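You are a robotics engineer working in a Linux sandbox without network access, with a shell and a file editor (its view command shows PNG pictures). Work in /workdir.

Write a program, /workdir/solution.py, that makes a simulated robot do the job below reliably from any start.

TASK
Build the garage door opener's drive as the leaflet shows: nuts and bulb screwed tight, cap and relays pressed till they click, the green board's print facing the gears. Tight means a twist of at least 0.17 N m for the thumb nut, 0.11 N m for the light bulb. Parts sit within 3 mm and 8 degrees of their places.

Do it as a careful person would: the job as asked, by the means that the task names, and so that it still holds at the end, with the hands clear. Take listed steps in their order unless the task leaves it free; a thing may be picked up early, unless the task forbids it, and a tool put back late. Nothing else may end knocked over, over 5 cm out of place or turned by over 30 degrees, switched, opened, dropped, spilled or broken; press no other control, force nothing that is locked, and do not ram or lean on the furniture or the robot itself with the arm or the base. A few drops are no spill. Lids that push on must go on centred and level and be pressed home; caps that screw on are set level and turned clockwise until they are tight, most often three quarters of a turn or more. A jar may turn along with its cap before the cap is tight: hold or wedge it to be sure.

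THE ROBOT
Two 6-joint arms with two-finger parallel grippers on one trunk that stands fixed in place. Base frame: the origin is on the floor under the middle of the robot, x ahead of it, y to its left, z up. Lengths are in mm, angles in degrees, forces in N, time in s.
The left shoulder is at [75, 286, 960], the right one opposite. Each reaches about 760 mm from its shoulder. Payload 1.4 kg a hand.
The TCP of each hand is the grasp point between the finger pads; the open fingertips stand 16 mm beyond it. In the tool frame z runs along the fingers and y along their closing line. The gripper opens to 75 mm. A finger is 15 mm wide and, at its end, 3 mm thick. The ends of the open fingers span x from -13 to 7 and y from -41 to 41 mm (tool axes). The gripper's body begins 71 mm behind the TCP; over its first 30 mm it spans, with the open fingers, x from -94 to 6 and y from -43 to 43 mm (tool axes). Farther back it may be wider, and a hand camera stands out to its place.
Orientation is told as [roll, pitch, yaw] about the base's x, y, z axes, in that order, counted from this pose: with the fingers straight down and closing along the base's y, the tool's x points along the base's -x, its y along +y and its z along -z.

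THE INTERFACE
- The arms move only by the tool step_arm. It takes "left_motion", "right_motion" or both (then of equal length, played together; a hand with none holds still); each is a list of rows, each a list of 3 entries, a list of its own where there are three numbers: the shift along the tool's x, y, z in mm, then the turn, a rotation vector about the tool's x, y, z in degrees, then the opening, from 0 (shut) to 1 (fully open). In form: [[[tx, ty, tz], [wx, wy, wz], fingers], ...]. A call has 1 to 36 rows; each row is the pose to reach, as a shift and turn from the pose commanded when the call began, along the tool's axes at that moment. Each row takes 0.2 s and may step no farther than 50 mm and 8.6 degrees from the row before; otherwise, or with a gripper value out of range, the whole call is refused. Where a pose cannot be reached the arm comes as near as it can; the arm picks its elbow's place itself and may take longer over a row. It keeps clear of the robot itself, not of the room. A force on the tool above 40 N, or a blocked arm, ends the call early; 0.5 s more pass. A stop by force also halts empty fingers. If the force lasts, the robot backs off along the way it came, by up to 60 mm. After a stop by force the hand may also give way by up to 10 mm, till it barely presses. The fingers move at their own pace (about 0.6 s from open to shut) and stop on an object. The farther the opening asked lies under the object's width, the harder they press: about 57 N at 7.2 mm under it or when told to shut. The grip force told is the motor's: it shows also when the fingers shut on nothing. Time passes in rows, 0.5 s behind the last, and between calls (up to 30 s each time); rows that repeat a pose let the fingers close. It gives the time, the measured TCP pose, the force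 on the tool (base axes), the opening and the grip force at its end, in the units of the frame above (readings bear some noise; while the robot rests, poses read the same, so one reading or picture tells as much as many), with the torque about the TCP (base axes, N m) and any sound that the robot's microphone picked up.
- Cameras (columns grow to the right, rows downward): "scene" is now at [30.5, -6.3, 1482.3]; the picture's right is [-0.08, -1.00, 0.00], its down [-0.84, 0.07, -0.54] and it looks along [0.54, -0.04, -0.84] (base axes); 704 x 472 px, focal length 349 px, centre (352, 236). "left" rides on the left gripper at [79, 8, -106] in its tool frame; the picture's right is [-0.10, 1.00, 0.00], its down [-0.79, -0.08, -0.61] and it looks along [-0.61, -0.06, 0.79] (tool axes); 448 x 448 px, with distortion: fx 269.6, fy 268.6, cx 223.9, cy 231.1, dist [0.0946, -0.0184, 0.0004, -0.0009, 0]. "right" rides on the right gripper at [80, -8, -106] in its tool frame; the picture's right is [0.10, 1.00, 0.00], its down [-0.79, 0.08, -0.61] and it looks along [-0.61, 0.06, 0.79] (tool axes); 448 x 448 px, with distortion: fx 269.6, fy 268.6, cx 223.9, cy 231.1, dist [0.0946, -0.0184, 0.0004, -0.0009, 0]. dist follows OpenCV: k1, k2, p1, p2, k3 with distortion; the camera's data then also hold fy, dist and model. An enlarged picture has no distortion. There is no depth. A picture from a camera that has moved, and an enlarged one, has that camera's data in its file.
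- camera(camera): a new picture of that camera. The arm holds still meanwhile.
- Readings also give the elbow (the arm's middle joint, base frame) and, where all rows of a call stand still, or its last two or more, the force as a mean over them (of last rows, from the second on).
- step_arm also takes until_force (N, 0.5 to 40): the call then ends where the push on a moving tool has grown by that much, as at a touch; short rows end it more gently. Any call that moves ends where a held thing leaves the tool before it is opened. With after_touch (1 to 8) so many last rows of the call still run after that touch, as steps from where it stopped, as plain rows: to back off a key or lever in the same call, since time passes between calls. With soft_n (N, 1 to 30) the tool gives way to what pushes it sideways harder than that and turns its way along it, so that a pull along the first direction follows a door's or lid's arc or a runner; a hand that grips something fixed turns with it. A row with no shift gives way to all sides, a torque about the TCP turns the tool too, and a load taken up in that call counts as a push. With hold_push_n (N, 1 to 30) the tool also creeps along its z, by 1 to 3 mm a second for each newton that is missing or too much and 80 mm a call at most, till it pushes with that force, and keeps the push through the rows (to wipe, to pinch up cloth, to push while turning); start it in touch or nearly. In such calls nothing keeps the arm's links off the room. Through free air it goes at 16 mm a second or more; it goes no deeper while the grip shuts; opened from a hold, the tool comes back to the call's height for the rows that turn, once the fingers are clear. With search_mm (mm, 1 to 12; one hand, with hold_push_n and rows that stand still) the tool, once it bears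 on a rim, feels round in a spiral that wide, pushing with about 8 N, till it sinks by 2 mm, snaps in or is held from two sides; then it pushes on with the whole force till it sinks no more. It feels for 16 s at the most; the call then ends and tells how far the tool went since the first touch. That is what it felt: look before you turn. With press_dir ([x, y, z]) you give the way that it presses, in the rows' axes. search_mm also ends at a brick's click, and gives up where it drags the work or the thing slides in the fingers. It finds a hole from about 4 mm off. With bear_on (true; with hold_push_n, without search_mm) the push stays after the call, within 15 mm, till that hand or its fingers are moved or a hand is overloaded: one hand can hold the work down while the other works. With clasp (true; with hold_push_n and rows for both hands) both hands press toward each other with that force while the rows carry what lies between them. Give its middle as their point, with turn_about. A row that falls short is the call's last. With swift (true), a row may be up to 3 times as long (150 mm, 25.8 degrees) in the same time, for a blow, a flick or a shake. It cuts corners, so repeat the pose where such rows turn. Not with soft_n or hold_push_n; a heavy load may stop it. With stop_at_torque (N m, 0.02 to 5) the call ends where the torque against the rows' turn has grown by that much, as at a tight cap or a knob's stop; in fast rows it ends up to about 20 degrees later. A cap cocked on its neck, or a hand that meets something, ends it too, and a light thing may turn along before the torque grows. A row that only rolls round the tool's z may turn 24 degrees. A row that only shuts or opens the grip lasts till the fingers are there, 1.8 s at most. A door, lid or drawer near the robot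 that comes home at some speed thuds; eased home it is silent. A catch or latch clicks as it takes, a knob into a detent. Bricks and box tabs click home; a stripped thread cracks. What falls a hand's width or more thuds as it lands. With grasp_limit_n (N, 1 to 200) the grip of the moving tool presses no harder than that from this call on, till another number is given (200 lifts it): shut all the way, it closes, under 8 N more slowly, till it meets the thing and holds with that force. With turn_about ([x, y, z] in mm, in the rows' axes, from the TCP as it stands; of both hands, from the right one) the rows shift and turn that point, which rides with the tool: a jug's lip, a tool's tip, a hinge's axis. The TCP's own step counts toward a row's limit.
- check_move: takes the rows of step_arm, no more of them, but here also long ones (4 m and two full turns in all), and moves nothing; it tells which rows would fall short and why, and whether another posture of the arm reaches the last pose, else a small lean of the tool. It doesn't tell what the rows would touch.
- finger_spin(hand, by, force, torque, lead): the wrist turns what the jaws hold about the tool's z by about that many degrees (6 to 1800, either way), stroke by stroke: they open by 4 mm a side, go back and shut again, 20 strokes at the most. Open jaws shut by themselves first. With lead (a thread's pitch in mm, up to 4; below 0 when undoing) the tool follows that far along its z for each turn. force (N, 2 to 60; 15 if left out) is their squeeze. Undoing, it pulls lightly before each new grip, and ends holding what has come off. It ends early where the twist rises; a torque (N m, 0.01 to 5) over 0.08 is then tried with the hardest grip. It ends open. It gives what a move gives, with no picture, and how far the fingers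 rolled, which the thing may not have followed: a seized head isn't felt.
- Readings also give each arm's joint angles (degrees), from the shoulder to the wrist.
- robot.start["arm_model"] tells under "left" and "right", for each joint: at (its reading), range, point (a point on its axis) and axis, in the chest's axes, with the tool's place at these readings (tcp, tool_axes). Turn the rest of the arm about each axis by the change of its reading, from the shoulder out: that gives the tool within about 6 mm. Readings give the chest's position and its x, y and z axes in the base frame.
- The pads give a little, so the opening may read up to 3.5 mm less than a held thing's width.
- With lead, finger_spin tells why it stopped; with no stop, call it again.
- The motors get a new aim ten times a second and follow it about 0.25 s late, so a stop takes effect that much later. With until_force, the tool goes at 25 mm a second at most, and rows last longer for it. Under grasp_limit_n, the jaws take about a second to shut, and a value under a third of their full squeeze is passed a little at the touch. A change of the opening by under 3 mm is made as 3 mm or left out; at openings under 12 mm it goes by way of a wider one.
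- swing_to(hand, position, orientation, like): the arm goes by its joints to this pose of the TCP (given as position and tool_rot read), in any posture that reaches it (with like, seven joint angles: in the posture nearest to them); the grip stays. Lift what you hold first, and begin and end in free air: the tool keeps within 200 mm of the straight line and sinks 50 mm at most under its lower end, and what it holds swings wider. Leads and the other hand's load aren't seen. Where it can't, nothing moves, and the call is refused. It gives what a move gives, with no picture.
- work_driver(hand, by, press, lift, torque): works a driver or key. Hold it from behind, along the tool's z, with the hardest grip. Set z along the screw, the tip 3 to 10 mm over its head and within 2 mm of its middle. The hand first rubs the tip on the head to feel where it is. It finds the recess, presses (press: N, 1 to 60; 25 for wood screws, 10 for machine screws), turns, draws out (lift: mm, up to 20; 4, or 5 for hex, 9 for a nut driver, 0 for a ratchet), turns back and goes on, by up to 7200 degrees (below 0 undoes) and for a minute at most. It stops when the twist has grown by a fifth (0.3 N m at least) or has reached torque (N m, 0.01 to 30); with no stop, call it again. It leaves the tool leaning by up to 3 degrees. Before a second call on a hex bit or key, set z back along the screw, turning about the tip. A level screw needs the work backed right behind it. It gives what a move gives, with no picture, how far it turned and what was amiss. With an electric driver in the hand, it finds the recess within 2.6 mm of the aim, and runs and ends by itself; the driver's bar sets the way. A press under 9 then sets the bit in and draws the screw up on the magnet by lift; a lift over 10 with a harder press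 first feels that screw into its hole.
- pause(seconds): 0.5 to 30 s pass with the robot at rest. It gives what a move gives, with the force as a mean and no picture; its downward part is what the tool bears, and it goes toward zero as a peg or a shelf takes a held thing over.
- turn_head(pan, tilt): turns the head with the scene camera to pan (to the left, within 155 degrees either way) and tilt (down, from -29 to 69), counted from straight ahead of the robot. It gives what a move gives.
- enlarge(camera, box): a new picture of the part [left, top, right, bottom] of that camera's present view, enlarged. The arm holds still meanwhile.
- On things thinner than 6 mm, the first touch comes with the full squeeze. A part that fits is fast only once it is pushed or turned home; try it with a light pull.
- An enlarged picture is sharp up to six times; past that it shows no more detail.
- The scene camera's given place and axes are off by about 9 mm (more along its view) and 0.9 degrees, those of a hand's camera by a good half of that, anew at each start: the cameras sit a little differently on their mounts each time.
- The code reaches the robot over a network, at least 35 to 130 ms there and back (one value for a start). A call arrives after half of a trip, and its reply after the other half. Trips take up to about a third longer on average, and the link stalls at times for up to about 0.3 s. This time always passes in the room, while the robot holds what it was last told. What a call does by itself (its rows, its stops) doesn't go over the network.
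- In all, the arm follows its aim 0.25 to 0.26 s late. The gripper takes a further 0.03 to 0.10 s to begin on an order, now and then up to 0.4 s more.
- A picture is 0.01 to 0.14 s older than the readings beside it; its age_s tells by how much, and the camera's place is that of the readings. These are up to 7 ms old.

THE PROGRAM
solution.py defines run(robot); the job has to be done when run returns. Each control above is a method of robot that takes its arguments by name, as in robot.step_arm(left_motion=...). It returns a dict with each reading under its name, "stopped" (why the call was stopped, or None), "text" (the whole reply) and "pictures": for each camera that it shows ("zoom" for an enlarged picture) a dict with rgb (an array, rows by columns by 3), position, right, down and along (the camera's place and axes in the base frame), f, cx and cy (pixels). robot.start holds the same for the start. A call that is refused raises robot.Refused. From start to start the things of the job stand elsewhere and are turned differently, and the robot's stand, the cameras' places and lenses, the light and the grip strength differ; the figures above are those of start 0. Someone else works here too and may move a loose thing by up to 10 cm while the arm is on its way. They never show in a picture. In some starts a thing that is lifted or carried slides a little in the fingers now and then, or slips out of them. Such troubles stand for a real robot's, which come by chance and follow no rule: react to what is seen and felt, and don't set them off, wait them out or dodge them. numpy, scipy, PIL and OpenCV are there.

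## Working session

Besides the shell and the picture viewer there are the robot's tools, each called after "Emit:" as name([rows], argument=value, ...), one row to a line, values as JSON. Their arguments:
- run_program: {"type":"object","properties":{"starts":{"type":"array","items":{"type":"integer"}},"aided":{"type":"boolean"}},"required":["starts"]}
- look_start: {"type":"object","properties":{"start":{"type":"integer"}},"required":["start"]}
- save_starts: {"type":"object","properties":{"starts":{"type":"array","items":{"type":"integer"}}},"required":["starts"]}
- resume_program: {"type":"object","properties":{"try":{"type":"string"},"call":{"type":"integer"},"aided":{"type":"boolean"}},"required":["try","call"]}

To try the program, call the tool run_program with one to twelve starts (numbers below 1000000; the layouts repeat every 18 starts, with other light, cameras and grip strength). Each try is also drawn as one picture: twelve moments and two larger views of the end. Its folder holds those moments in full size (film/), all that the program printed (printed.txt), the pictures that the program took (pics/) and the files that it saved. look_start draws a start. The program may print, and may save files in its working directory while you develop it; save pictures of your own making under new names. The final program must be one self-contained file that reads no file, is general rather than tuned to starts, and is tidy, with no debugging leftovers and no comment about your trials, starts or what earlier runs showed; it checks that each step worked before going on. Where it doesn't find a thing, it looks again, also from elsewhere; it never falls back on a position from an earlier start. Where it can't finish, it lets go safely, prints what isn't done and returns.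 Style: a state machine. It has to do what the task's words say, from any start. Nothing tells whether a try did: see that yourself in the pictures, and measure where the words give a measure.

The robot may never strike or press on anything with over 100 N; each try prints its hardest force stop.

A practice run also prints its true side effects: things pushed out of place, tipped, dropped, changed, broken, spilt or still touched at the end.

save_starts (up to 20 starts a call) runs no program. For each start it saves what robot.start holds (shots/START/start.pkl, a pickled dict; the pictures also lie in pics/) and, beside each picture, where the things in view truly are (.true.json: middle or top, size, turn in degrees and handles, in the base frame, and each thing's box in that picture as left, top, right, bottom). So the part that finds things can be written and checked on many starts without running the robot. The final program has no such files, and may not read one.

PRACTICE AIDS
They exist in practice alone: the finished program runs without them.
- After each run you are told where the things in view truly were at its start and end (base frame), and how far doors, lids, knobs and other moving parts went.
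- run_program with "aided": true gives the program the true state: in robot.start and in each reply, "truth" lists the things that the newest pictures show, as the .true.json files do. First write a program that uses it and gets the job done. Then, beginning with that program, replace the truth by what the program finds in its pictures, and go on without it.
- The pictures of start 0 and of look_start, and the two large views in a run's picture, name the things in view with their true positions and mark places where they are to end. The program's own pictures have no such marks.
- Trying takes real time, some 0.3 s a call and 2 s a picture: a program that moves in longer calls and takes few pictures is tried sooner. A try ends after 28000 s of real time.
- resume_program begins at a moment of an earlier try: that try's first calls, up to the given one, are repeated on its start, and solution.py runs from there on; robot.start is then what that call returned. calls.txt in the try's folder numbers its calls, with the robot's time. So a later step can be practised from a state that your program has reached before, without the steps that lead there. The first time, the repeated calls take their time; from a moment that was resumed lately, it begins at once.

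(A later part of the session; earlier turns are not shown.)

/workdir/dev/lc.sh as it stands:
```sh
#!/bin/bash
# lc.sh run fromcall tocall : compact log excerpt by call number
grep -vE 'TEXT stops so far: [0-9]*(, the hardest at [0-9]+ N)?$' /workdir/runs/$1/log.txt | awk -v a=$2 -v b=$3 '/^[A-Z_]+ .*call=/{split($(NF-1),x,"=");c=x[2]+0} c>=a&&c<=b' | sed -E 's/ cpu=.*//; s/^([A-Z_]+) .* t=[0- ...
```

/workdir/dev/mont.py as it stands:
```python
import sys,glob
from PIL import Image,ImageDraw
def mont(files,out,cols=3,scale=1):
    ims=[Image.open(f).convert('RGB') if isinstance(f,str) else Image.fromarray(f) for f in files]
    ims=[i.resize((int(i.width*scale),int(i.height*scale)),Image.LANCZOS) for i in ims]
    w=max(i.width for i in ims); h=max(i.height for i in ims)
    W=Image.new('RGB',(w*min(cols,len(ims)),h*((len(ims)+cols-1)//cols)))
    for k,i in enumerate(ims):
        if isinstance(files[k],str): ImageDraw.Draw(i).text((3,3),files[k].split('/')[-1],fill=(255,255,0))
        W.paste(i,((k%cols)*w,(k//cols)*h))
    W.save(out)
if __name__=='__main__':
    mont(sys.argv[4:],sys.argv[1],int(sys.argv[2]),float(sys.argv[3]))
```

```bash
cd /workdir/dev; ./lc.sh 021_start42 330 482 | cut -c1-900
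```

```text
RELEASE@363 
VERIFY@366 | #89 bearings l 0.72 678 [0.35 -0.29 0.05] | #90 sight l 0.83 163 [-0.4 -0.3 12.0] turn 3.40 | verify 0.83 [0.1 -0.9 12.1] [0.4 12.1 3.4] | #91 bearings l 0.70 443 [0.65 0.90 0.07] | #92 sight l 0.31 60 [-0.3 -2.7 -3.5] turn 8.00 | #93 bearings l 0.66 241 [1.7 0.4 0.5] | #94 sight l 0.25 124 [-2.5 2.1 -2.1] turn 6.20 | !! upper bushing: the part does not sit in its place 
APPROACH@377 | #95 sight r 0.80 145 [-0.6 2.5 -1.9] turn 0.40 | #96 bearings r 0.75 260 [1.5 -2.1 0.9] | pick right 13.37 lean 35 width 26 40 seat 12.75 tilt 3.49 [535.4 37.1 833.8] | #97 sight r 0.77 157 [-1.1 -0.0 -0.1] turn 0.20 
GRASP@385 | reached [-0.91 -0.23 -0.67] | closed 24.10 26 [1.2 -1.7 1.4] 
INSPECT@389 | #98 sight r 0.81 191 [0.58 -0.23 0.01] turn 2.70 | seat cost 15.19 8.00 held [8.3 -0.8 23.0] [-0.57 0.05 -0.82] 
CARRY@390 | #99 bearings r 0.69 293 [0.4 0.0 -2.3] | #100 sight r 0.86 191 [-0.03 0.01 0.02] turn 0.10 
INSERT@393 | lag r [-0.0 0.5 -1.2 1.3 0.3 0.0] | #101 bearings r 0.72 245 [0.6 -0.1 1.3] | aligned [-0.6 -0.4 50.3] | lowered 0 [0.1 -0.1 39.7] | lowered 0 [0.2 -0.9 27.6] | lowered 0 [-1.8 1.4 10.3] | lowered 0 [0.1 3.5 10.3] | lowered 1 [1.6 2.5 10.7] | lowered 2 [0.4 1.1 10.0] | lowered 3 [0.5 0.8 9.6] 
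RELEASE@402 
VERIFY@405 | #102 bearings r 0.70 254 [0.3 1.1 -0.6] | #103 sight r 0.81 158 [1.2 0.5 11.5] turn 3.20 | verify 0.81 [-0.8 -0.0 12.2] [0.3 12.2 3.2] | #104 bearings l 0.71 637 [0.7 2.1 0.8] | #105 sight l 0.82 176 [0.4 0.7 12.3] turn 3.20 | verify 0.82 [-0.8 0.6 11.8] [0.7 11.8 3.2] | #106 bearings l 0.69 534 [0.26 0.71 -0.10] | #107 sight l 0.36 117 [-0.6 4.8 -2.1] turn 5.90 | !! upper bushing: the part does not sit in its place 
APPROACH@417 | #108 sight l 0.40 162 [-2.0 -1.5 6.4] turn 7.00 | !! upper bushing: the part is no longer where it was 
RECOVER@420 
LOCATE@420 | gone bushing 0.91 | chassis 0.76 760.20 [-0.02 -0.05 -0.00 0.00 -0.00 -0.00] | found bushing [0.16 0.32 0.38 0.00] [523.3 321.0 764.9] | found bushing [0.53 0.17 0.34 0.38 0.00] [489.9 -218.1 772.0] 
SEARCH@427 | found bushing [0.11 0.08 0.18 0.00] [497.8 338.3 772.6] | #109 search [0.17 0.30] [0.17 0.32] [] | found bushing [0.28 0.26 0.10 0.00] [470.2 359.5 763.2] | #110 search [0.18 0.32] [0.17 0.32] [] | found bushing [0.57 0.35 0.39 0.00] [573.6 68.1 807.0] | #111 search [0.18 0.31] [0.17 0.32] [] | found bushing [0.47 0.28 0.00] [540.8 22.6 777.7] | #112 search [0.17 0.31] [0.17 0.32] [] | lag r [0.1 0.2 1.3 -1.2 0.2 -0.0] | found bushing [0.00] | #113 search [0.22 0.34] [0.17 0.32] [] | found bushing [0.51 0.00] [460.0 355.4 758.7] | #114 search [0.23 0.36] [0.17 0.32] [] | found bushing [0.49 0.77 0.00] [444.0 79.2 762.8] | #115 search [0.22 0.34] [0.17 0.32] [array([436.,  79., 760.])] 
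STUDY@463 | #116 sight l 0.40 198 [6.7 2.8 -2.2] turn 41.00 | #117 sight l 0.47 168 [4.6 -3.3 -13.9] turn 126.20 | #118 sight l 0.46 145 [13.9 7.4 2.0] turn 125.20 | #119 bearings l 0.73 491 [0.3 0.7 1.5] 
APPROACH@474 | !! upper bushing: no hand can take the part 
RECOVER@474 
LOCATE@474 | chassis 0.75 760.20 [-0.02 -0.05 -0.00 0.00 -0.00 -0.00] | found bushing [0.16 0.33 0.38 0.00] [523.3 321.0 765.0] | found bushing [0.52 0.16 0.33 0.38 0.00] [489.8 -218.1 772.0] 
SEARCH@481 | found bushing [0.11 0.08 0.16 0.00] [508.5 352.0 773.5] | #120 search [0.17 0.30] [0.17 0.32] [] | found bushing [0.28 0.24 0.10 0.00] [472.8 360.5 762.7] | #121 search [0.18 0.32] [0.17 0.32] [] | found bushing [0.56 0.35 0.37 0.00] [573.2 68.5 807.5] | #122 search [0.18 0.31] [0.17 0.32] [] | found bushing [0.54 0.37 0.00] [521.0 5.9 775.8] | #123 search [0.17 0.31] [0.17 0.32] [] | lag r [0.2 -0.5 1.3 -1.1 0.2 0.3] | found bushing [0.00] | #124 search [0.22 0.34] [0.17 0.32] [] | found bushing [0.50 0.00] [450.8 360.5 758.6] | #125 search [0.23 0.36] [0.17 0.32] [] | found bushing [0.47 0.00] [478.6 26.3 792.4] | #126 search [0.22 0.34] [0.17 0.32] [] | found bushing [0.41 0.32 0.43 0.00] [544.0 -82.1 825.9] | #127 search [0.23 0.36] [0.17 0.32] [] | found bushing [0.10 0.21 0.39 0.00] [483.8 365.2 764.2] | #128 search [0.17 0.31] [0.17 0.32] [] | found bushing [0.27 0.00
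```

```bash
cd /workdir; sed -n 95,364p src/d_things.py
```

```text
        self.skin = shape.edges[::max(1, len(shape.edges) // 120), :3]

    @property
    def flip(self):
        return pose(turns(0, 180), 2 * self.middle)

    @staticmethod
    def spin(degrees):
        return pose(turns(2, degrees))

    def at(self, R, middle):
        """The pose with this orientation and this middle."""
        return pose(R, middle - R @ self.middle)

    def slant(self, view, X):
        """The cosine of the angle at which the part's face is seen."""
        return unit(apply(inv(X), view.T[:3, 3]) - self.middle) @ self.face

    def telling(self, view, X):
        """How surely a picture shows that the part is this way round (up to 1) or the other (down to -1)."""
        return np.clip((abs(self.slant(view, X)) - 0.15) / 0.45, 0, 1)

    def ways(self, X):
        """The poses that come to the same."""
        return np.array([X, X @ self.flip][:1 + self.reversible])

    def sightings(self, poses, view, stiffness, reach, others):
        """Like search, also trying the teeth at other turns."""
        reaches = (10, 7, 5, 3) if view.steady else (16, 11, 7, 5, 3)
        matches = search(self.shape, poses, view, stiffness, reach, others, best=4, reaches=reaches)
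        if self.pitch:
            poses = [match.X @ self.spin(self.pitch * k / 4) for match in matches[:2] for k in range(4)]
            matches += search(self.shape, poses, view, stiffness, 4, others, reaches=reaches[-4:])
        return sorted(matches, key=lambda match: -match.evidence)


class Marked(Kind):
    """A part whose outline is much the same either way round; only a mark on its face tells."""

    def telling(self, view, X):
        weight, facing = super().telling(view, X), self.slant(view, X) > 0
        if weight == 0:
            return 0.0
        shown = np.clip(self.mark(view, X if facing else X @ self.flip), -0.8, 1)
        debug('mark', self.slant(view, X), shown)
        return weight * (shown if facing else -shown)


class Board(Marked):
    """The printed side carries pieces that are not green."""
    face = -EY
    PIECES = np.array([[(x, -7.6, z) for x in (11, 14, 17) for z in (12, 15, 18)]])
    PLAIN = np.array([[(x, -0.8, z) for x in (-12, -4, 4) for z in (35.5, 37.5, 39.5)]])

    @property
    def flip(self):
        return self.spin(180)

    def mark(self, view, X):
        redness = view.tones()[..., 0].copy()
        pieces, plain = (np.median(view.sample(redness, apply(X, grid))) for grid in (self.PIECES, self.PLAIN))
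        return (pieces - plain - 0.15) / 0.1


class Relay(Marked):
    """The top carries a label with a fine rim."""
    LABEL = np.array([6.5, 9.0])

    def mark(self, view, X):
        top, axes = apply(X, 2 * self.middle), X[:3, :2].T
        near, grain, far = np.array([
            [line_contrast(view, top + side * self.LABEL[k] * axes[k], (self.LABEL[1 - k] - 2) * axes[1 - k], axes[k])
             for k in (0, 1)] for side in (-1, 0, 1)])
        debug('label', np.sort([*near, *far]) * 100, grain * 100)
        return 2 * np.log(np.sort([*near, *far])[2] / (0.012 + 1.5 * grain.mean()) + 1e-3)


class Capacitor(Marked):
    """The top carries pins; the bottom is smooth."""
    DISC = np.array([[(x, y, 61.3) for x in np.arange(-15, 15.1, 0.5)] for y in np.arange(-15, 15.1, 0.5)])

    @property
    def flip(self):
        return pose(turns(0, 180), 61 * EZ)

    def mark(self, view, X):
        tones = view.sample(view.tones(), apply(X, self.DISC)) * (2, 2, 1)
        detail = norm(cv2.GaussianBlur(tones, (0, 0), 1) - cv2.GaussianBlur(tones, (0, 0), 3))
        return 2 * np.log(np.percentile(detail[norm(self.DISC[..., :2]) < 10.5], 97) / 0.07 + 1e-3)


def turned_part(profile, bore=0.0, mouths=(), spacing=1.2):
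    shape = Shape(spacing).lathe(profile, bore=bore)
    for radius, height in mouths:
        shape.ring(height * EZ, radius)
    return shape


def gear_shape(count, root, tip, rim, hub, height, bore):
    hub = turned_part([(hub, rim, 0.6), (hub, height, 1)], bore, [(bore + 0.1, 0), (bore + 0.1, height)])
    return hub.teeth(count, root, tip, 0, rim, bore)


def plate_shape():
    shape = Shape(1.5).box((-59, -16, 0), (59, 16, 5))
    for (x, radius), z in itertools.product(((-44.1, 4.7), (0, 10), (44.1, 4.7)), (0, 5)):
        shape.ring((x, 0, z), radius)
    return shape


def board_shape():
    shape = Shape(1.5).box((-30, -0.8, 0), (30, 0.8, 56))
    shape.box((7, -7.6, 7.5), (21, -0.8, 21.2), 0.8).box((-19, -3.5, 9), (3, -0.8, 19), 0.4)
    shape.box((-19, -2.5, 24.7), (-9, -0.8, 31.6), 0.4).tube((12.8, -0.8, 28.6), 4, 3.6, 0, -EY)
    shape.path([(-14.4, -0.9, 49.4), (-14.4, -0.9, 42.5), (-9.4, -0.9, 42.5)])
    return shape.path([(6.3, -0.9, 49.4), (6.3, -0.9, 42.5)])


def bulb_shape():
    neck = [(9.6, 0, 0.7), (13.2, 3.7, 0), (13.2, 21.9, 0.7), (15.86, 32, 0), (19.5, 41.8, 0)]
    return turned_part(neck, spacing=1.5).ball(53.07, 22.5, -30)


BUSHING = Kind(
    'bushing', 'orange', 2,
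    turned_part([(9, 0, 1), (9.5, 0.5, 0.5), (9.5, 12.5, 0.6), (13, 12.5, 1), (13, 16.6, 0.5), (12.5, 17.1, 1)], 6.5,
                [(7.15, 0), (7.35, 17.1)]),
    [(0, 26, 16, 0), (0, 26, 18.5, 1), (0, 19, 2, 1), (0, 19, -0.5, 2)], EITHER_END + tilts((74, 18)))
SHAFT = Kind(
    'shaft', 'light', 1,
    turned_part([(4.9, 0, 1.5), (6, 1.1, 0.5), (6, 20.4, 0.5), (9, 20.4, 1), (9, 30.4, 1), (6, 30.4, 1), (6, 102.5, 1),
                 (4.45, 104, 1.5)], spacing=1.5),
    [(0, 12, 80, 0), (0, 12, 94, 0.5), (0, 12, 48, 1)], tilts((0, 1), (92, 36)), tilts((6, 4), (82, 24)))
DRIVE_GEAR = Kind(
    'drive gear', 'light', 1, gear_shape(32, 26.1, 29, 14.1, 12.5, 28.1, 6.4),
    [(0, 25, 26.5, 0), (0, 25, 28.5, 1), (0, 58, 3, 4)], leans=tilts((19, 12), (90, 12), (145, 12)), pitch=11.25)
LIMIT_GEAR = Kind(
    'limit gear', 'orange', 1, gear_shape(18, 14.1, 17, 10, 8.5, 21.8, 4.25),
    [(0, 17, 22.5, 0), (0, 34, 11, 3), (0, 34, 1, 4)], pitch=20)
SPROCKET = Kind(
    'sprocket', 'dark', 1, gear_shape(8, 14.1, 20, 4.1, 10.8, 16, 6.55), [(0, 21.6, 17, 0), (0, 40, -1, 6)], pitch=45)
SPACER = Kind(
    'spacer', 'dark', 2, turned_part([(7.95, 0, 1), (7.95, 70, 1)], 4.4, [(4.4, 0), (4.4, 70)], 1.5),
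    [(0, 16, 60, 0), (0, 16, 45, 1), (0, 16, 20, 2)], tilts((0, 1), (90, 30)), tilts((78, 24)), reversible=True)
PLATE = Kind(
    'plate', 'blue', 1, plate_shape(), [(0, 32, 5, 0), (0, 32, 7, 1), (0, 32, (-42, 0, 5), 8), (0, 32, (42, 0, 5), 8)], yawed(7.5, 180), yawed(15, 360, turns(1, 7)),
    spin=180, reversible=True)
NUT = Kind(
    'thumb nut', 'light', 2,
    turned_part([(8, 0, 1), (8, 4, 0.6)], 4.3, [(5, 0), (4.6, 14)]).teeth(24, 11.5, 12.5, 4, 14, 4.3, pointed=True),
    [(0, 25, 12.5, 0), (0, 25, 16, 1.5), (0, 25, 3, 1.5)], EITHER_END + tilts((90, 18)), pitch=15)
CAP = Kind(
    'cap', 'red', 1, turned_part([(10, 0, 1), (10, 9, 0.5), (10, 11.5, 1), (8, 13.55, 1)], mouths=[(6.3, 0)]),
    [(0, 20, 13, 0), (0, 20, 15.5, 1.5), (0, 20, 1, 0.5), (0, 20, -2, 2)], EITHER_END + tilts((90, 18)))
BOARD = Board(
    'board', 'green', 1, board_shape(),
    [(azimuth, 60, height, cost) for azimuth in (90, 270) for height, cost in ((47, 0), (53, 1.5), (36, 1), (15, 3))]
    + [(azimuth, 1.6, (x, 0, 50), 2 + abs(x) / 10) for azimuth in (0, 180) for x in (-18, 0, 18)]
    + [(azimuth, 14, (14, -10.7, 14.3), 25) for azimuth in (90, 270)],
    yawed(12, 360), yawed(20, 360, turns(0, -90)), spin=360)
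CAPACITOR = Capacitor(
    'capacitor', 'light', 1,
    turned_part([(16, 0, 1), (17.5, 1.5, 1), (17.5, 59.3, 0.7), (16.3, 60, 0), (16.3, 61.3, 1)], spacing=1.5).tube(
        61.3 * EZ, 8, 0.1, widest=8),
    [(0, 35, 48, 0), (0, 35, 32, 0.5), (0, 35, 16, 1)], tilts((0, 1), (90, 30)), tilts((20, 8), (74, 20), (106, 20)))
RELAY = Relay(
    'relay', 'yellow', 2, Shape().bevelled_box((-10, -13, 0), (10, 13, 30), 1.2),
    [(azimuth, width, height, cost) for azimuth, width in ((0, 26), (90, 20))
     for height, cost in ((23, 0), (28, 1), (7, 0.5), (2, 1.5))],
    yawed(15, 180, turns(1, 90), turns(0, 90), np.eye(3)),
    yawed(20, 360, turns(1, 66), turns(0, 25) @ turns(1, 90)), spin=180)
BULB = Kind(
    'bulb', 'light', 1, bulb_shape(), [(0, 45, 53, 0), (0, 26.4, 12, 2)], tilts((0, 1), (79, 30)),
    tilts((10, 5), (66, 16), (92, 16)), squeeze=25)
KINDS = [PLATE, BOARD, RELAY, CAP, LIMIT_GEAR, BUSHING, DRIVE_GEAR, BULB, CAPACITOR, SPACER, SPROCKET, SHAFT, NUT]


class Step:
    """A part and its seat in the chassis. The fit is close from entry mm over the seat on, and from clear mm up
    the part can move sideways. One that is pressed (with click N at most) or screwed home first comes to rest so
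    high. A hidden seat lies behind the gears for the camera of the hand that brings the part."""

    def __init__(self, name, kind, at, height, entry, clear=0.0, rest=0.0, click=0, thread=None, hidden=False):
        self.name, self.kind, self.seat, self.hidden = name, kind, pose(at=(*at, height)), hidden
        self.entry, self.clear, self.rest, self.click, self.thread = entry, max(clear, entry), rest, click, thread


Thread = collections.namedtuple('Thread', 'lead tight squeeze')     # mm a turn, N m, N
NUT_THREAD, BULB_THREAD = Thread(1.25, 0.17, 44), Thread(3.6, 0.11, 14)
STEPS = [
    Step('lower bushing', BUSHING, BOSS, 12.0, 12.3),
    Step('shaft', SHAFT, BOSS, 8.8, 20.4),
    Step('limit gear', LIMIT_GEAR, STUB, 39.7, 24.2),
    Step('drive gear', DRIVE_GEAR, BOSS, 39.5, 73.3),
    Step('first spacer', SPACER, STUDS[0], FLOOR, 90.2),
    Step('second spacer', SPACER, STUDS[1], FLOOR, 90.2),
    Step('plate', PLATE, BOSS, 76.8, 20.2, clear=36.0),
    Step('upper bushing', BUSHING, BOSS, 69.3, 43.5),
    Step('first thumb nut', NUT, STUDS[0], 81.8, 15.2, rest=8.0, thread=NUT_THREAD),
    Step('second thumb nut', NUT, STUDS[1], 81.8, 15.2, rest=8.0, thread=NUT_THREAD),
    Step('sprocket', SPROCKET, BOSS, 86.4, 26.4),
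    Step('cap', CAP, BOSS, 102.5, 10.3, rest=4.0, click=17),
    Step('board', BOARD, np.mean(GUIDES, 0), FLOOR, 25.8, hidden=True),
    Step('capacitor', CAPACITOR, CUP, FLOOR, 19.0),
    Step('first relay', RELAY, RELAY_SOCKETS[0], 15.4, 6.2, rest=2.0, click=27),
    Step('second relay', RELAY, RELAY_SOCKETS[1], 15.4, 6.2, rest=2.0, click=27),
    Step('bulb', BULB, SOCKET, 16.4, 18.8, rest=9.5, thread=BULB_THREAD, hidden=True),
]


# ---------------------------------------------------------------------------------------------
# The hand, in the tool's axes
# ---------------------------------------------------------------------------------------------
FULLY_OPEN = 75.0
FINGER = np.array([  # z, the back edge's x, and how far the inner and outer face lie beyond the pad
    (16, -4, 0.5, 2.5), (14.5, -6.3, 0.15, 2.75), (-13, -30.2, 1.1, 7.8), (-45, -56, 3, 21.3), (-65, -72, 3, 27.5)])
FINGER_FRONT = 6.5
FINGERTIP = np.array([4.0, 0.0, 16.0])


def finger_section(z):
    return [np.interp(-z, -FINGER[:, 0], column) for column in FINGER[:, 1:].T]


def finger_outline():
    """Edges of the open fingers as the hand's camera sees them."""
    shape = Shape(1.0)
    for side in (-1, 1):
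        def corners(*points):
            return [(x, side * (FULLY_OPEN / 2 + y), z) for x, y, z in points]
        shape.path(corners(*[(FINGER_FRONT, outer, z) for z, _, _, outer in FINGER[1:]]))
        shape.path(corners((-6.3, 0.15, 14.5), (-36.75, 1.4, -20.5)))
        shape.path(corners((5, 0.75, 16), (-4, 0.55, 16)), 3)
        shape.path(corners((FINGER_FRONT, 0.3, 0), (FINGER_FRONT, 3.05, -45)), 0.3)
    return shape


def finger_solids(gap):
    """What hides things from the hand's camera."""
    shape = Shape().box((-100, -70, -100), (8, 70, -60), 0)
    levels = [16.5, 9, 0, -12, -26, -42, -60]
    for side, (far, near) in itertools.product((-1, 1), zip(levels, levels[1:])):
        back, _, outer = finger_section(near)
        low, high = sorted([side * (gap / 2 + 0.6), side * (gap / 2 + outer + 1)])
        shape.box((back - 0.5, low, near), (FINGER_FRONT + 0.5, high, far), 0)
    return shape


def hand_solids(gap):
    """What hides things from other cameras."""
    return finger_solids(gap).box((68, -18, -128), (94, 18, -100), 0).tube((-44, 0, -290), 190, 48)


def hand_spheres(gap, shut=None, margin=0.0):
    """Spheres that cover fingers, gripper, camera and wrist: rows of x, y, z and radius. The fingers may be
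    covered at a second gap as well, and the body with a margin."""
    rows = [(x, y, -88, 22) for x in (-76, -44, -12) for y in (-40, 0, 40)]
    rows += [(-92, y, -82, 20) for y in (-25, 0, 25)]
    rows += [(-44, 0, -130, 45), (-44, 0, -180, 45), (-44, 0, -240, 52), (84, 0, -112, 26), (45, 0, -125, 18)]
    for side, z in itertools.product((-1, 1), (14.5, 10, 4.5, -2, -10, -20, -33, -48, -63)):
        back, inner, outer = finger_section(z)
        radius = max(1.5, (outer - inner) / 2)
        count = int(np.clip((FINGER_FRONT - back) / (2.2 * radius), 3, 5))
        for x in np.linspace(back + 0.8 * radius, FINGER_FRONT - 0.8 * radius, count):
            rows.append((x, side * (gap / 2 + inner + radius), z, radius))
            if shut is not None and z > -40:
                rows.append((x, side * (shut / 2 + inner + radius), z, radius))
    rows = np.array(rows)
    rows[:, 3] += np.interp(rows[:, 2], (-90, -20), (margin, 0))
    return rows
```

```bash
cd /workdir/dev; for r in ../runs/021_start{36,38,39,40,41,42,43,44} ../runs/017_start*; do echo $(basename $r) $(awk '/^[A-Z_]+ .*call=/{on=($2=="upper")} on&&/seat cost/{printf "short %s ",$4} on&&/lowered|aligned/{gsub(/ entry.*| \[0.00 0.00 0.00\]/,"");sub(/ *lowered /,"");sub(/ *aligned/,"A");printf "%s ",$0} on&&/verify/{printf "V%s ",$(NF-1)}' $r/log.txt) | cut -c1-700; done; python mont.py /tmp/m.png 4 0.8 ../runs/021_start42/dbg/{090,100,105,108}.jpg
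```

```text
021_start36 short 8.00 A [0.5 -0.3 46.6] 0 [-0.3 -0.4 36.5] 0 [1.2 -0.3 11.3] 0 [-0.5 -0.1 4.5] V0.06
021_start38 short 0.00 short 6.00 A [1.1 0.7 47.4] 0 [-0.7 -1.2 32.9] 0 [0.6 0.7 11.1] 0 [-1.6 0.7 10.9] 1 [0.4 1.2 10.1] 2 [-0.4 1.1 10.3] 3 [-0.6 1.0 10.0] V13.1 short 8.00 A [0.6 -0.3 47.4] 0 [0.1 -0.3 35.5] 0 [-0.9 0.1 11.5] 0 [-0.3 1.4 11.5] 1 [-0.3 1.7 11.0] 2 [0.1 2.0 10.1] 3 [-0.5 1.1 9.9] V13.2 V12.6 short 6.00 A [0.1 0.8 48.9] 0 [-0.6 -0.5 37.2] 0 [1.6 -1.4 12.2] 0 [0.9 2.6 11.7] 1 [3.3 1.3 12.4] 2 [2.2 0.3 12.0] 3 [1.2 0.6 11.5] A [-1.7 -0.9 47.1] [-1.2 -0.4 0.0] 0 [-0.3 -0.6 35.5] 0 [-1.1 0.5 10.3] 0 [-0.0 0.2 3.2] V0.22
021_start39 short 6.00 A [0.3 0.7 50.1] 0 [0.9 -0.3 41.1] 0 [-1.8 -0.1 31.1] 0 [1.1 -0.3 10.9] 0 [-0.6 1.6 10.9] 1 [1.3 -0.9 11.3] 2 [1.7 0.3 11.0] 3 [0.6 1.4 10.8] A [-1.3 -0.5 45.9] [-1.2 -0.4 0.0] 0 [-0.2 0.2 39.2] 1 [-3.5 -3.2 23.9] 0 [-0.2 -0.3 6.2] V-0.12
021_start40 short 8.00 A [2.6 0.6 49.1] A [-1.3 0.0 48.0] [-1.2 -0.4 0.0] 0 [0.8 -0.4 36.0] 0 [-0.7 0.5 12.0] 0 [0.4 1.8 11.9] 1 [1.1 -0.5 11.7] 2 [-0.5 -1.0 11.2] 3 [-1.0 0.5 11.1] V12.3 V12.7 short 6.00 A [-0.2 0.7 46.9] 0 [0.9 0.2 37.5] 0 [-1.2 0.9 13.5] 0 [0.9 0.2 5.3] V1.8
021_start41 short 8.00 A [0.3 0.0 47.1] 0 [-0.9 -1.2 35.5] 0 [-0.6 -0.7 10.7] 0 [-0.8 -1.0 5.0] V0.40
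021_start42 short 6.00 A [0.6 -0.7 48.1] 0 [-0.4 -0.1 36.0] 0 [0.9 0.1 12.3] 0 [1.4 1.7 11.7] 1 [1.4 0.1 12.3] 2 [1.5 -0.4 11.8] 3 [1.0 0.8 11.8] A [1.5 2.1 53.2] [-1.2 -0.4 0.0] A [2.1 -0.4 45.6] [1.3 -0.7 0.0] 0 [-0.2 0.3 36.4] 0 [2.3 -1.3 12.2] 0 [2.0 1.6 11.9] 1 [2.2 -1.4 12.5] 2 [1.9 -0.6 12.1] 3 [2.2 0.4 11.9] A [-1.1 -1.2 44.2] [-0.6 1.6 0.0] A [-1.1 -2.2 45.5] [-0.7 -1.9 0.0] 0 [-0.1 -1.0 35.1] 0 [0.0 -1.3 11.9] 0 [0.4 0.4 10.8] 1 [0.0 -1.2 11.1] 2 [-0.6 -2.7 10.6] 3 [-0.0 -3.0 9.6] V12.1 short 8.00 A [-0.6 -0.4 50.3] 0 [0.1 -0.1 39.7] 0 [0.2 -0.9 27.6] 0 [-1.8 1.4 10.3] 0 [0.1 3.5 10.3] 1 [1.6 2.5 10.7] 2 [0.4 1.1 10.0] 3 [0.5 0.8 9.6] V12.2 V11.8
021_start43 short 6.00 A [-0.4 -1.8 42.9] 0 [0.4 -1.3 27.9] 0 [0.7 2.7 11.9] 0 [0.6 3.9 11.8] 1 [3.1 2.5 12.5] 2 [1.3 -1.5 8.1] 0 [1.1 -0.2 5.3] V0.73
021_start44 short 6.00 A [0.2 1.6 49.5] 0 [2.5 1.2 42.0] 1 [1.0 0.0 41.2] 2 [-0.3 0.9 40.9] 3 [-1.5 -5.3 19.5] A [-0.3 -0.0 49.1] [-1.2 -0.4 0.0] 0 [-1.5 -1.3 36.4] 0 [-1.6 -1.0 11.3] 0 [-1.1 0.4 11.0] 1 [1.0 -3.8 1.3] V3.3 V0.72
017_start21 short 4.00 A [0.4 -0.5 46.3] 0 [-0.3 -0.1 34.1] 0 [2.0 -0.7 11.7] 0 [1.4 2.4 11.7] 1 [3.7 0.5 12.3] 2 [2.1 -0.3 11.9] 3 [1.2 0.5 11.4] A [-1.3 0.2 49.3] [-1.2 -0.4 0.0] 0 [0.3 -0.9 37.2] 0 [0.6 -0.8 12.4] 0 [2.1 1.6 11.7] 1 [1.4 -0.1 12.1] 2 [0.4 0.2 11.6] 3 [0.2 -0.0 11.7] A [0.7 -0.7 47.1] [1.3 -0.7 0.0] 0 [0.7 -0.8 36.4] 0 [2.3 -1.6 12.6] 0 [1.9 2.1 11.8] 1 [4.1 0.1 12.7] 2 [2.2 -0.7 12.2] 3 [2.3 -0.4 11.9] A [-0.5 1.3 47.0] [-0.6 1.6 0.0] 0 [-1.7 0.7 35.9] 0 [-0.5 0.4 9.4] 0 [0.3 0.7 3.0] V0.60
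017_start22 short 8.00 A [0.9 0.1 47.8] 0 [-0.3 -0.1 37.3] 0 [1.1 -0.2 12.1] 0 [-0.6 0.7 6.6] V0.67
017_start23 short 8.00 A [-1.3 1.7 48.4] 0 [0.3 -1.3 35.8] 0 [-0.1 0.1 11.2] 0 [-0.8 0.3 5.8] V0.81
017_start25
017_start26 short 4.00 A [1.1 0.1 50.7] 0 [0.2 1.9 41.8] 0 [2.2 3.4 41.9] 1 [-1.1 -4.7 20.9] 0 [1.0 1.3 11.1] 0 [-1.3 3.6 10.7] 1 [1.2 2.9 10.5] 2 [0.9 2.2 9.8] 3 [0.5 1.6 9.5] A [0.8 -0.7 50.0] [-1.2 -0.4 0.0] 0 [-1.3 -0.4 37.2] 0 [0.4 -1.7 10.8] 0 [-1.0 1.8 10.0] 1 [-0.7 0.8 10.1] 2 [-1.7 -2.5 -0.6] V-0.03
017_start29 short 8.00 A [-0.6 0.2 44.0] 0 [0.2 -0.8 33.8] 0 [0.8 -0.1 12.1] 0 [0.6 0.2 11.8] 1 [2.1 -0.2 12.5] 2 [0.6 -0.7 11.9] 3 [0.5 -0.6 11.5] V0.52
017_start31 short 0.00 short 8.00 A [-0.5 -2.0 48.7] 0 [2.5 0.9 38.8] 0 [0.2 -1.2 28.3] 0 [-1.0 2.5 12.1] 0 [-3.0 0.9 12.3] 1 [-0.1 2.7 12.7] 2 [0.0 1.5 12.2] 3 [-0.3 0.9 11.7] V0.81
017_start32 short 8.00 A [-1.2 -0.7 48.4] 0 [1.1 -0.8 37.8] 0 [-0.5 -0.5 13.3] 0 [0.9 -0.4 6.5] V-0.21
017_start34
017_start35 short 12.00 A [0.9 -0.5 47.8] 0 [-0.9 -0.3 36.6] 0 [1.6 -0.8 10.4] V0.19
```

View /tmp/m.png

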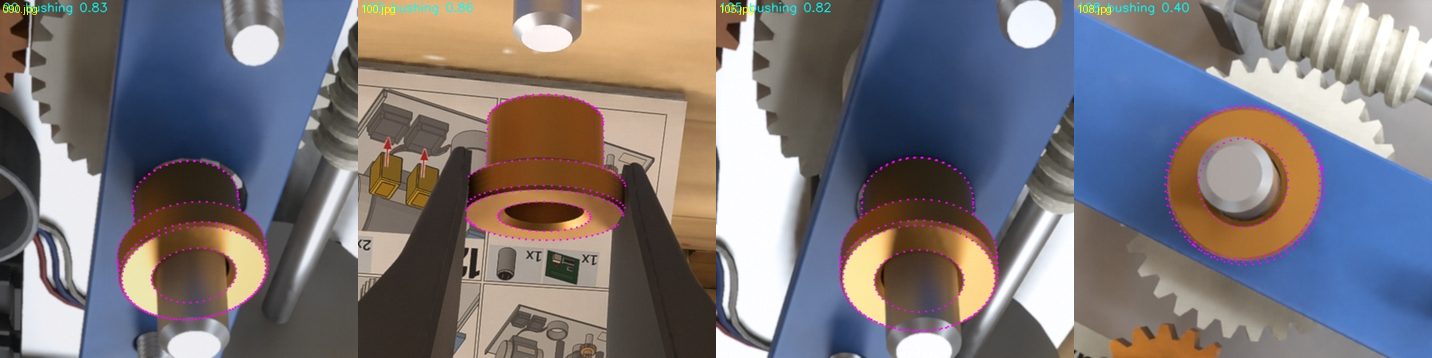

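```bash
cd /workdir; grep -l "search_mm" -r dev --include=*.py; grep -l search_mm runs/*/calls.txt; sed -n 298,320p src/j_job.py
```

```text
        self.check_hold(hand, thorough=True)
        ways = self.kind.ways(hand.held.X)
        costs, shorts = seating(self.world, hand, self.step, self.kind.spins @ inv(ways)[:, None], self.width)
        way, spin = best = np.unravel_index(np.argmin(costs), costs.shape)
        debug('seat cost', costs[best], shorts[best], 'held', hand.held.X[:3, 3], hand.held.X[:3, 2])
        if costs[best] > 2 * HANDOVER_COST and self.handovers < self.HANDOVERS_PER_PICK:
            self.offer = self.plan.handover(hand, inv(hand.held.X), self.width)
            if self.offer.cost + HANDOVER_COST < min(costs[best], NEVER):
                return State.HANDOVER
        if costs[best] >= NEVER:
            return State.SET_DOWN
        hand.held.X, self.spin, self.short = ways[way], self.kind.spins[spin], shorts[best]
        return State.CARRY if self.insertions < 3 else State.SET_DOWN

    def handover(self):
        giver, taker, handover = self.hand, self.plan.other(self.hand), self.offer
        self.handovers += 1
        self.park(taker)
        self.plan.count_try(taker, handover.family)
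        self.travel(giver, handover.giving)
        if self.check_hold(giver) > 4:
            return State.INSPECT
        X = giver.tool @ giver.held.X
```

```bash
cd /workdir/dev; ./lc.sh 021_start36 290 610 | cut -c1-700
```

```text
INSPECT@292 | #70 sight r 0.94 306 [-0.9 0.9 5.0] turn 4.60 | seat cost 2.49 0.00 held [-23.0 1.1 45.1] [-0.82 0.01 -0.57] 
CARRY@293 | #71 bearings r 0.67 441 [2.7 -0.1 -2.0] | #72 sight r 0.95 300 [-0.70 0.28 -0.02] turn 0.00 
INSERT@296 | #73 bearings r 0.66 319 [-0.1 -0.9 1.6] | aligned [-7.3 5.3 38.7] | #74 sight r 0.96 252 [-0.61 0.34 -0.13] turn 0.00 | lag r [-0.0 0.0 0.3 -1.7 0.5 -0.0] | #75 bearings r 0.62 362 [1.9 1.4 -1.6] | aligned [-1.9 0.3 26.9] [-1.2 -0.4 0.0] | lag r [0.0 -0.5 -0.1 -1.1 0.3 -0.1] | lowered 0 [-5.3 1.6 25.0] | #76 sight r 0.96 250 [-1.2 0.8 0.0] turn 0.00 | #77 bearings r 0.64 387 [-1.0 -1.1 0.9] | aligned [1.2 -0.5 27.3] [1.3 -0.7 0.0] | lowered 0 [-3.2 0.4 26.3] | lowered 1 [0.3 0.7 25.8] | lowered 2 [1.0 0.5 23.7] | lowered 3 [2.4 1.1 18.5] | lag r [0.2 -1.1 -0.0 0.0 0.5 -0.3] | lowered 0 [-0.0 0.8 18.7] | lowered 1 [1.2 1.3 18.2] | lowered 2 [1.4 1.1 17.2] | lowered 3 [2.0 0.3 14.
RELEASE@333 
VERIFY@336 | #78 bearings r 0.67 437 [-1.2 1.0 -1.2] | #79 sight r 0.46 249 [1.7 1.2 3.8] turn 2.00 | verify 0.46 [-0.1 1.0 4.0] [1.0 4.0 2.9] | #80 bearings l 0.62 260 [2.5 -0.5 -1.9] | #81 sight l 0.28 298 [-2.1 -3.1 -11.6] turn 2.60 | #82 bearings l 0.69 667 [-0.47 -0.81 0.88] | #83 sight l 0.26 314 [-2.4 0.5 1.6] turn 1.80 | !! plate: the part is not to be seen in its place 
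RECOVER@348 
LOCATE@348 | chassis 0.69 803.70 [0.02 -0.02 0.00 -0.00 -0.00 -0.01] | found plate [0.89 0.22 0.47 0.47 0.00] [550.8 32.8 831.2] 
STUDY@355 | #84 sight l 0.87 337 [2.9 -0.5 -0.5] turn 15.80 | #85 bearings l 0.72 590 [0.8 2.7 -0.7] 
APPROACH@359 | #86 sight r 0.92 289 [-2.0 4.4 1.1] turn 1.30 | #87 bearings r 0.77 378 [1.8 -2.0 1.7] | pick right 2.53 lean 35 width 32 46 seat 1.20 tilt 16.29 [554.6 36.6 835.4] | lag r [0.0 0.2 0.2 1.2 -1.0 -0.0] | #88 sight r 0.87 268 [0.54 0.06 0.24] turn 0.50 
GRASP@367 | reached [1.7 0.5 0.7] | closed 31.40 32 [1.3 0.1 0.7] | lag r [-0.0 0.9 0.6 1.1 -0.4 0.1] 
INSPECT@375 | #89 sight r 0.88 296 [0.6 0.1 1.1] turn 0.70 | seat cost 2.09 0.00 held [-0.1 -0.2 11.8] [-0.57 0.01 -0.82] 
CARRY@376 | lag r [0.0 0.7 -0.0 1.5 -0.3 -0.2] | #90 bearings r 0.76 496 [1.1 -1.8 0.8] | #91 sight r 0.84 296 [0.08 0.17 -0.07] turn 0.10 
INSERT@379 | lag r [-0.1 -0.6 -1.1 0.4 0.1 -0.1] | #92 bearings r 0.73 477 [0.04 0.20 -0.02] | aligned [-4.5 0.5 34.5] | #93 sight r 0.84 296 [-0.19 -0.35 0.06] turn 0.50 | #94 bearings r 0.71 476 [-1.5 2.5 0.6] | aligned [-10.4 2.5 34.5] [-1.2 -0.4 0.0] | #95 sight r 0.83 295 [0.23 0.42 -0.05] turn 0.70 | lag r [0.0 -0.7 -0.4 -1.3 0.5 -0.1] | #96 bearings r 0.73 470 [-0.55 0.43 -0.43] | aligned [-3.6 1.9 33.9] [1.3 -0.7 0.0] | #97 sight r 0.85 296 [-0.12 -0.22 0.02] turn 0.40 | lag r [-0.2 1.2 0.1 -0.2 -0.3 -0.2] | #98 bearings r 0.71 541 [-0.07 0.03 -0.66] | aligned [6.1 2.2 25.7] [-0.6 1.6 0.0] | lag r [0.1 0.5 0.7 1.5 0.0 0.1] | #99 sight r 0.82 284 [0.10 0.12 -0.01] turn 0.50 | lag r [0
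RECOVER@413 | lag r [-0.1 0.8 1.0 1.9 -0.7 -0.1] 
INSPECT@415 | #100 sight r 0.83 294 [-0.29 -0.69 0.18] turn 0.30 | seat cost 2.25 0.00 held [0.3 -0.3 11.4] [-0.56 0.02 -0.83] 
CARRY@416 | lag r [-0.1 1.4 -0.8 2.9 -0.6 0.2] | #101 bearings r 0.74 551 [1.2 -2.8 0.1] | #102 sight r 0.84 294 [0.15 0.44 -0.08] turn 0.20 
INSERT@420 | lag r [-0.0 -1.1 0.0 -0.3 0.0 0.1] | #103 bearings r 0.74 481 [0.46 0.01 0.28] | aligned [-5.1 2.8 34.6] [-0.50 0.87 0.00] | #104 sight r 0.84 294 [0.14 0.23 -0.07] turn 0.50 | lag r [0.0 -0.6 -0.4 -1.1 -0.0 0.0] | #105 bearings r 0.74 474 [0.5 -0.4 1.4] | aligned [-4.9 1.2 34.9] [-0.3 -1.2 0.0] | #106 sight r 0.83 294 [-0.01 0.01 -0.02] turn 0.00 | lag r [0.1 -0.8 0.0 -1.8 0.1 -0.1] | #107 bearings r 0.72 470 [-1.5 1.0 -1.3] | aligned [-5.6 4.8 33.9] [1.2 0.8 0.0] | #108 sight r 0.83 294 [-0.04 -0.09 0.03] turn 0.20 | lag r [-0.0 -0.9 0.2 -1.5 0.2 0.1] | #109 bearings r 0.74 472 [1.4 -0.5 1.6] | aligned [-8.7 5.0 34.7] [-1.7 0.3 0.0] | #110 sight r 0.84 294 [0.02 0.05 -0.01] tu
RECOVER@480 | lag r [-0.0 0.3 2.4 0.8 -0.8 -0.0] 
SET_DOWN@481 | lag r [-0.0 1.2 1.4 0.9 -0.7 0.0] | lag r [-0.3 -0.5 0.6 2.7 -2.5 -0.3] | lag r [-0.2 1.2 1.0 1.2 -1.4 -0.3] | !! plate: the part has been put down to be taken anew 
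RECOVER@486 
LOCATE@486 | lag r [-0.1 0.8 1.2 1.0 -1.2 -0.5] | gone plate 0.33 | chassis 0.79 803.00 [0.00 -0.02 -0.00 -0.00 0.00 -0.00] | found plate [1.3 0.0] [433.5 -235.7 754.6] 
STUDY@491 | lag r [-0.2 -0.1 0.9 1.2 -0.6 -0.3] | #117 sight r 0.95 369 [-0.7 0.7 1.6] turn 0.70 
APPROACH@494 | lag r [0.1 1.2 1.2 1.1 -0.4 0.2] | #118 sight r 0.91 391 [1.3 -2.0 -0.8] turn 1.20 | pick right 38.15 lean 35 width 32 38 seat 2.00 tilt 0.81 [433.4 -235.9 757.7] | lag r [0.1 1.2 0.8 1.4 -0.4 -0.2] | #119 sight r 0.87 377 [-0.3 -1.8 0.3] turn 0.40 
GRASP@500 | lag r [-0.2 -0.8 0.7 3.5 -0.9 0.3] | reached [-1.9 2.3 0.8] | !! plate: the fingers did not close on the part 
RECOVER@507 | lag r [0.1 0.4 1.6 -0.3 -0.4 0.3] 
LOCATE@510 | gone board 0.97 | gone relay 0.77 | gone relay 0.73 | gone cap 0.84 | gone capacitor 0.69 | gone sprocket 0.88 | gone thumb nut 0.86 | gone thumb nut 0.88 | gone plate 0.90 | tray moved right 0.60 0.72 [6.5 3.9 -0.0 0.0 0.0 -2.0] | chassis 0.79 804.00 [-0.00 -0.03 -0.00 -0.00 0.00 -0.00] | found plate [1.4 0.0] [458.4 -225.2 754.6] | found board [0.97 0.00] [592.9 -309.9 755.0] | found relay [1.2 0.0] [403.4 -280.5 764.6] | found relay [1.3 0.0] [454.2 -375.6 764.7] | found cap [1.2 0.0] [607.8 -412.0 754.7] | found capacitor [0.24 0.43 0.42 0.35 0.38 0.97 0.00] [627.3 -219.6 754.9] | found sprocket [1.0 0.0] [372.5 -412.0 751.2] | found thumb nut [1.2 0.0] [422.9 -315.2 754.6] 
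STUDY@525 | lag r [-0.1 0.7 1.2 0.6 -0.7 -0.1] | #120 sight r 0.95 369 [-0.9 0.8 1.6] turn 0.70 
APPROACH@528 | lag r [-0.2 0.7 1.1 0.5 -0.5 0.2] | #121 sight r 0.93 391 [0.4 -1.5 -0.6] turn 1.00 | pick right 38.26 lean 35 width 32 38 seat 2.00 tilt 0.73 [458.0 -225.4 757.9] | #122 sight r 0.91 391 [0.5 -2.2 0.0] turn 0.20 
GRASP@534 | lag r [-0.1 -0.7 0.6 2.3 -0.7 0.1] | reached [-0.6 -1.6 -0.1] | !! plate: the fingers did not close on the part 
RECOVER@540 
LOCATE@543 | lag r [0.1 -0.1 1.0 0.1 -0.7 -0.1] | gone plate 0.71 | gone board 0.52 | gone relay 0.30 | gone thumb nut 0.83 | tray moved right 0.65 0.68 [1.5 0.1 -0.0 0.0 0.0 -0.3] | chassis 0.79 804.00 [-0.00 -0.03 -0.00 -0.00 0.00 -0.00] | found plate [1.4 0.0] [472.3 -219.1 754.7] | found board [0.95 0.00] [593.8 -309.8 755.2] | found relay [1.2 0.0] [404.8 -280.0 764.5] | found thumb nut [1.2 0.0] [522.4 -240.1 755.2] 
STUDY@552 | lag r [-0.3 0.4 1.0 0.1 -0.7 -0.3] | #123 sight r 0.95 369 [-0.5 0.6 1.8] turn 0.70 
APPROACH@555 | lag r [0.0 0.3 1.1 -0.1 -0.3 0.2] | #124 sight r 0.94 313 [-1.1 -1.8 -0.1] turn 0.10 | pick right 31.05 lean 30 width 36 42 seat 19.80 tilt 0.71 [471.6 -219.5 758.1] | #125 sight r 0.94 296 [0.5 -1.9 -0.0] turn 0.10 
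GRASP@561 | lag r [-0.1 -0.9 -0.0 2.0 -0.1 0.3] | reached [-1.7 -2.9 -4.5] | !! plate: the fingers did not close on the part 
RECOVER@567 | lag r [0.0 0.1 1.0 -0.3 -0.2 -0.1] 
LOCATE@570 | gone plate 0.97 | gone thumb nut 1.00 | chassis 0.79 804.30 [0.00 -0.11 -0.00 -0.00 0.00 -0.01] | found plate [1.0 0.0] [488.9 -201.8 760.3] | found thumb nut [0.29 0.31 0.16 0.20 0.30 0.20 0.22 0.20 0.18 0.00] [375.6 -102.3 754.6] 
STUDY@582 | #126 sight r 0.60 367 [-2.2 -0.4 2.0] turn 2.30 
APPROACH@585 | #127 sight r 0.94 372 [1.6 3.0 -1.4] turn 7.80 | pick right 18.41 lean 35 width 36 50 seat 12.00 tilt 20.35 [487.9 -199.8 764.1] | lag r [-0.1 0.0 1.0 -0.2 -0.3 0.3] | #128 sight r 0.92 391 [0.27 -0.10 0.02] turn 0.10 
GRASP@591 | reached [-6.1 2.2 -2.3] | !! plate: the fingers did not close on the part 
RECOVER@597 
LOCATE@600 | gone plate 0.82 | chassis 0.79 804.70 [-0.00 -0.10 -0.00 -0.00 0.00 -0.01] | found plate [1.1 0.0] [502.6 -184.9 759.5] | found thumb nut [1.2 0.0] [523.3 -242.0 754.8] 
STUDY@605 | #129 sight r 0.59 391 [-2.5 -4.7 0.2] turn 13.00 
APPROACH@608 | #130 sight r 0.94 381 [5.1 4.7 -2.8] turn 6.50 | pick right 28.81 lean 45 width 36 42 seat 12.65 tilt 18.39 [502.7 -187.2 758.0] | #131 sight r 0.89 391 [1.2 1.7 -0.5] turn 0.40 
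```

```bash
cd /workdir/runs; ls 021_start36; sed -n 380,384p 021_start36/calls.txt | cut -c1-500; for r in 021_start* 017_start* 014_start*; do echo $r $(grep -c "lag l" $r/log.txt) $(grep -c "lag r" $r/log.txt) $(wc -l < $r/calls.txt); done | paste - - - ; grep "lag r" 021_start36/log.txt | head -30 | sed 's/ *lag r//' | paste - - -
```

```text
calls.txt
dbg
film
film.png
log.txt
pics
printed.txt
solution.py
st
380 535.1 s step_arm
381 535.1 s enlarge
382 536.0 s step_arm
383 536.8 s step_arm
384 537.5 s step_arm
021_start36 6 59 1672	021_start37 0 0 40	021_start38 8 7 1234
021_start39 10 5 1097	021_start40 5 15 1052	021_start41 16 22 1162
021_start42 8 13 1156	021_start43 3 24 1057	021_start44 10 4 1077
021_start45 1 4 726	017_start21 11 6 1278	017_start22 10 5 1141
017_start23 7 20 1122	017_start25 1 16 853	017_start26 15 6 1285
017_start29 19 14 1312	017_start31 9 3 1177	017_start32 13 4 1237
017_start34 13 13 917	017_start35 26 3 1238	014_start18 12 7 1274
014_start19 23 7 1162	014_start20 9 10 1064	014_start24 28 10 1039
014_start27 3 2 1005	014_start28 16 14 1229	014_start30 13 13 1134
014_start33 23 14 1510		
 [-0.0 0.0 0.3 -1.7 0.5 -0.0]	 [0.0 -0.5 -0.1 -1.1 0.3 -0.1]	 [0.2 -1.1 -0.0 0.0 0.5 -0.3]
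 [0.4 -1.6 0.1 0.2 1.1 -0.2]	 [0.2 -1.0 0.1 -0.1 0.4 -0.6]	 [0.0 0.2 0.2 1.2 -1.0 -0.0]
 [-0.0 0.9 0.6 1.1 -0.4 0.1]	 [0.0 0.7 -0.0 1.5 -0.3 -0.2]	 [-0.1 -0.6 -1.1 0.4 0.1 -0.1]
 [0.0 -0.7 -0.4 -1.3 0.5 -0.1]	 [-0.2 1.2 0.1 -0.2 -0.3 -0.2]	 [0.1 0.5 0.7 1.5 0.0 0.1]
 [0.3 -0.1 0.3 3.8 -0.5 0.0]	 [-0.1 0.8 1.0 1.9 -0.7 -0.1]	 [-0.1 1.4 -0.8 2.9 -0.6 0.2]
 [-0.0 -1.1 0.0 -0.3 0.0 0.1]	 [0.0 -0.6 -0.4 -1.1 -0.0 0.0]	 [0.1 -0.8 0.0 -1.8 0.1 -0.1]
 [-0.0 -0.9 0.2 -1.5 0.2 0.1]	 [0.0 -0.6 -0.5 -1.9 0.1 0.1]	 [0.0 -0.9 0.3 -1.8 -0.0 -0.0]
 [0.2 -0.4 -0.5 -1.6 0.2 0.2]	 [-0.0 0.3 2.4 0.8 -0.8 -0.0]	 [-0.0 1.2 1.4 0.9 -0.7 0.0]
 [-0.3 -0.5 0.6 2.7 -2.5 -0.3]	 [-0.2 1.2 1.0 1.2 -1.4 -0.3]	 [-0.1 0.8 1.2 1.0 -1.2 -0.5]
 [-0.2 -0.1 0.9 1.2 -0.6 -0.3]	 [0.1 1.2 1.2 1.1 -0.4 0.2]	 [0.1 1.2 0.8 1.4 -0.4 -0.2]
```

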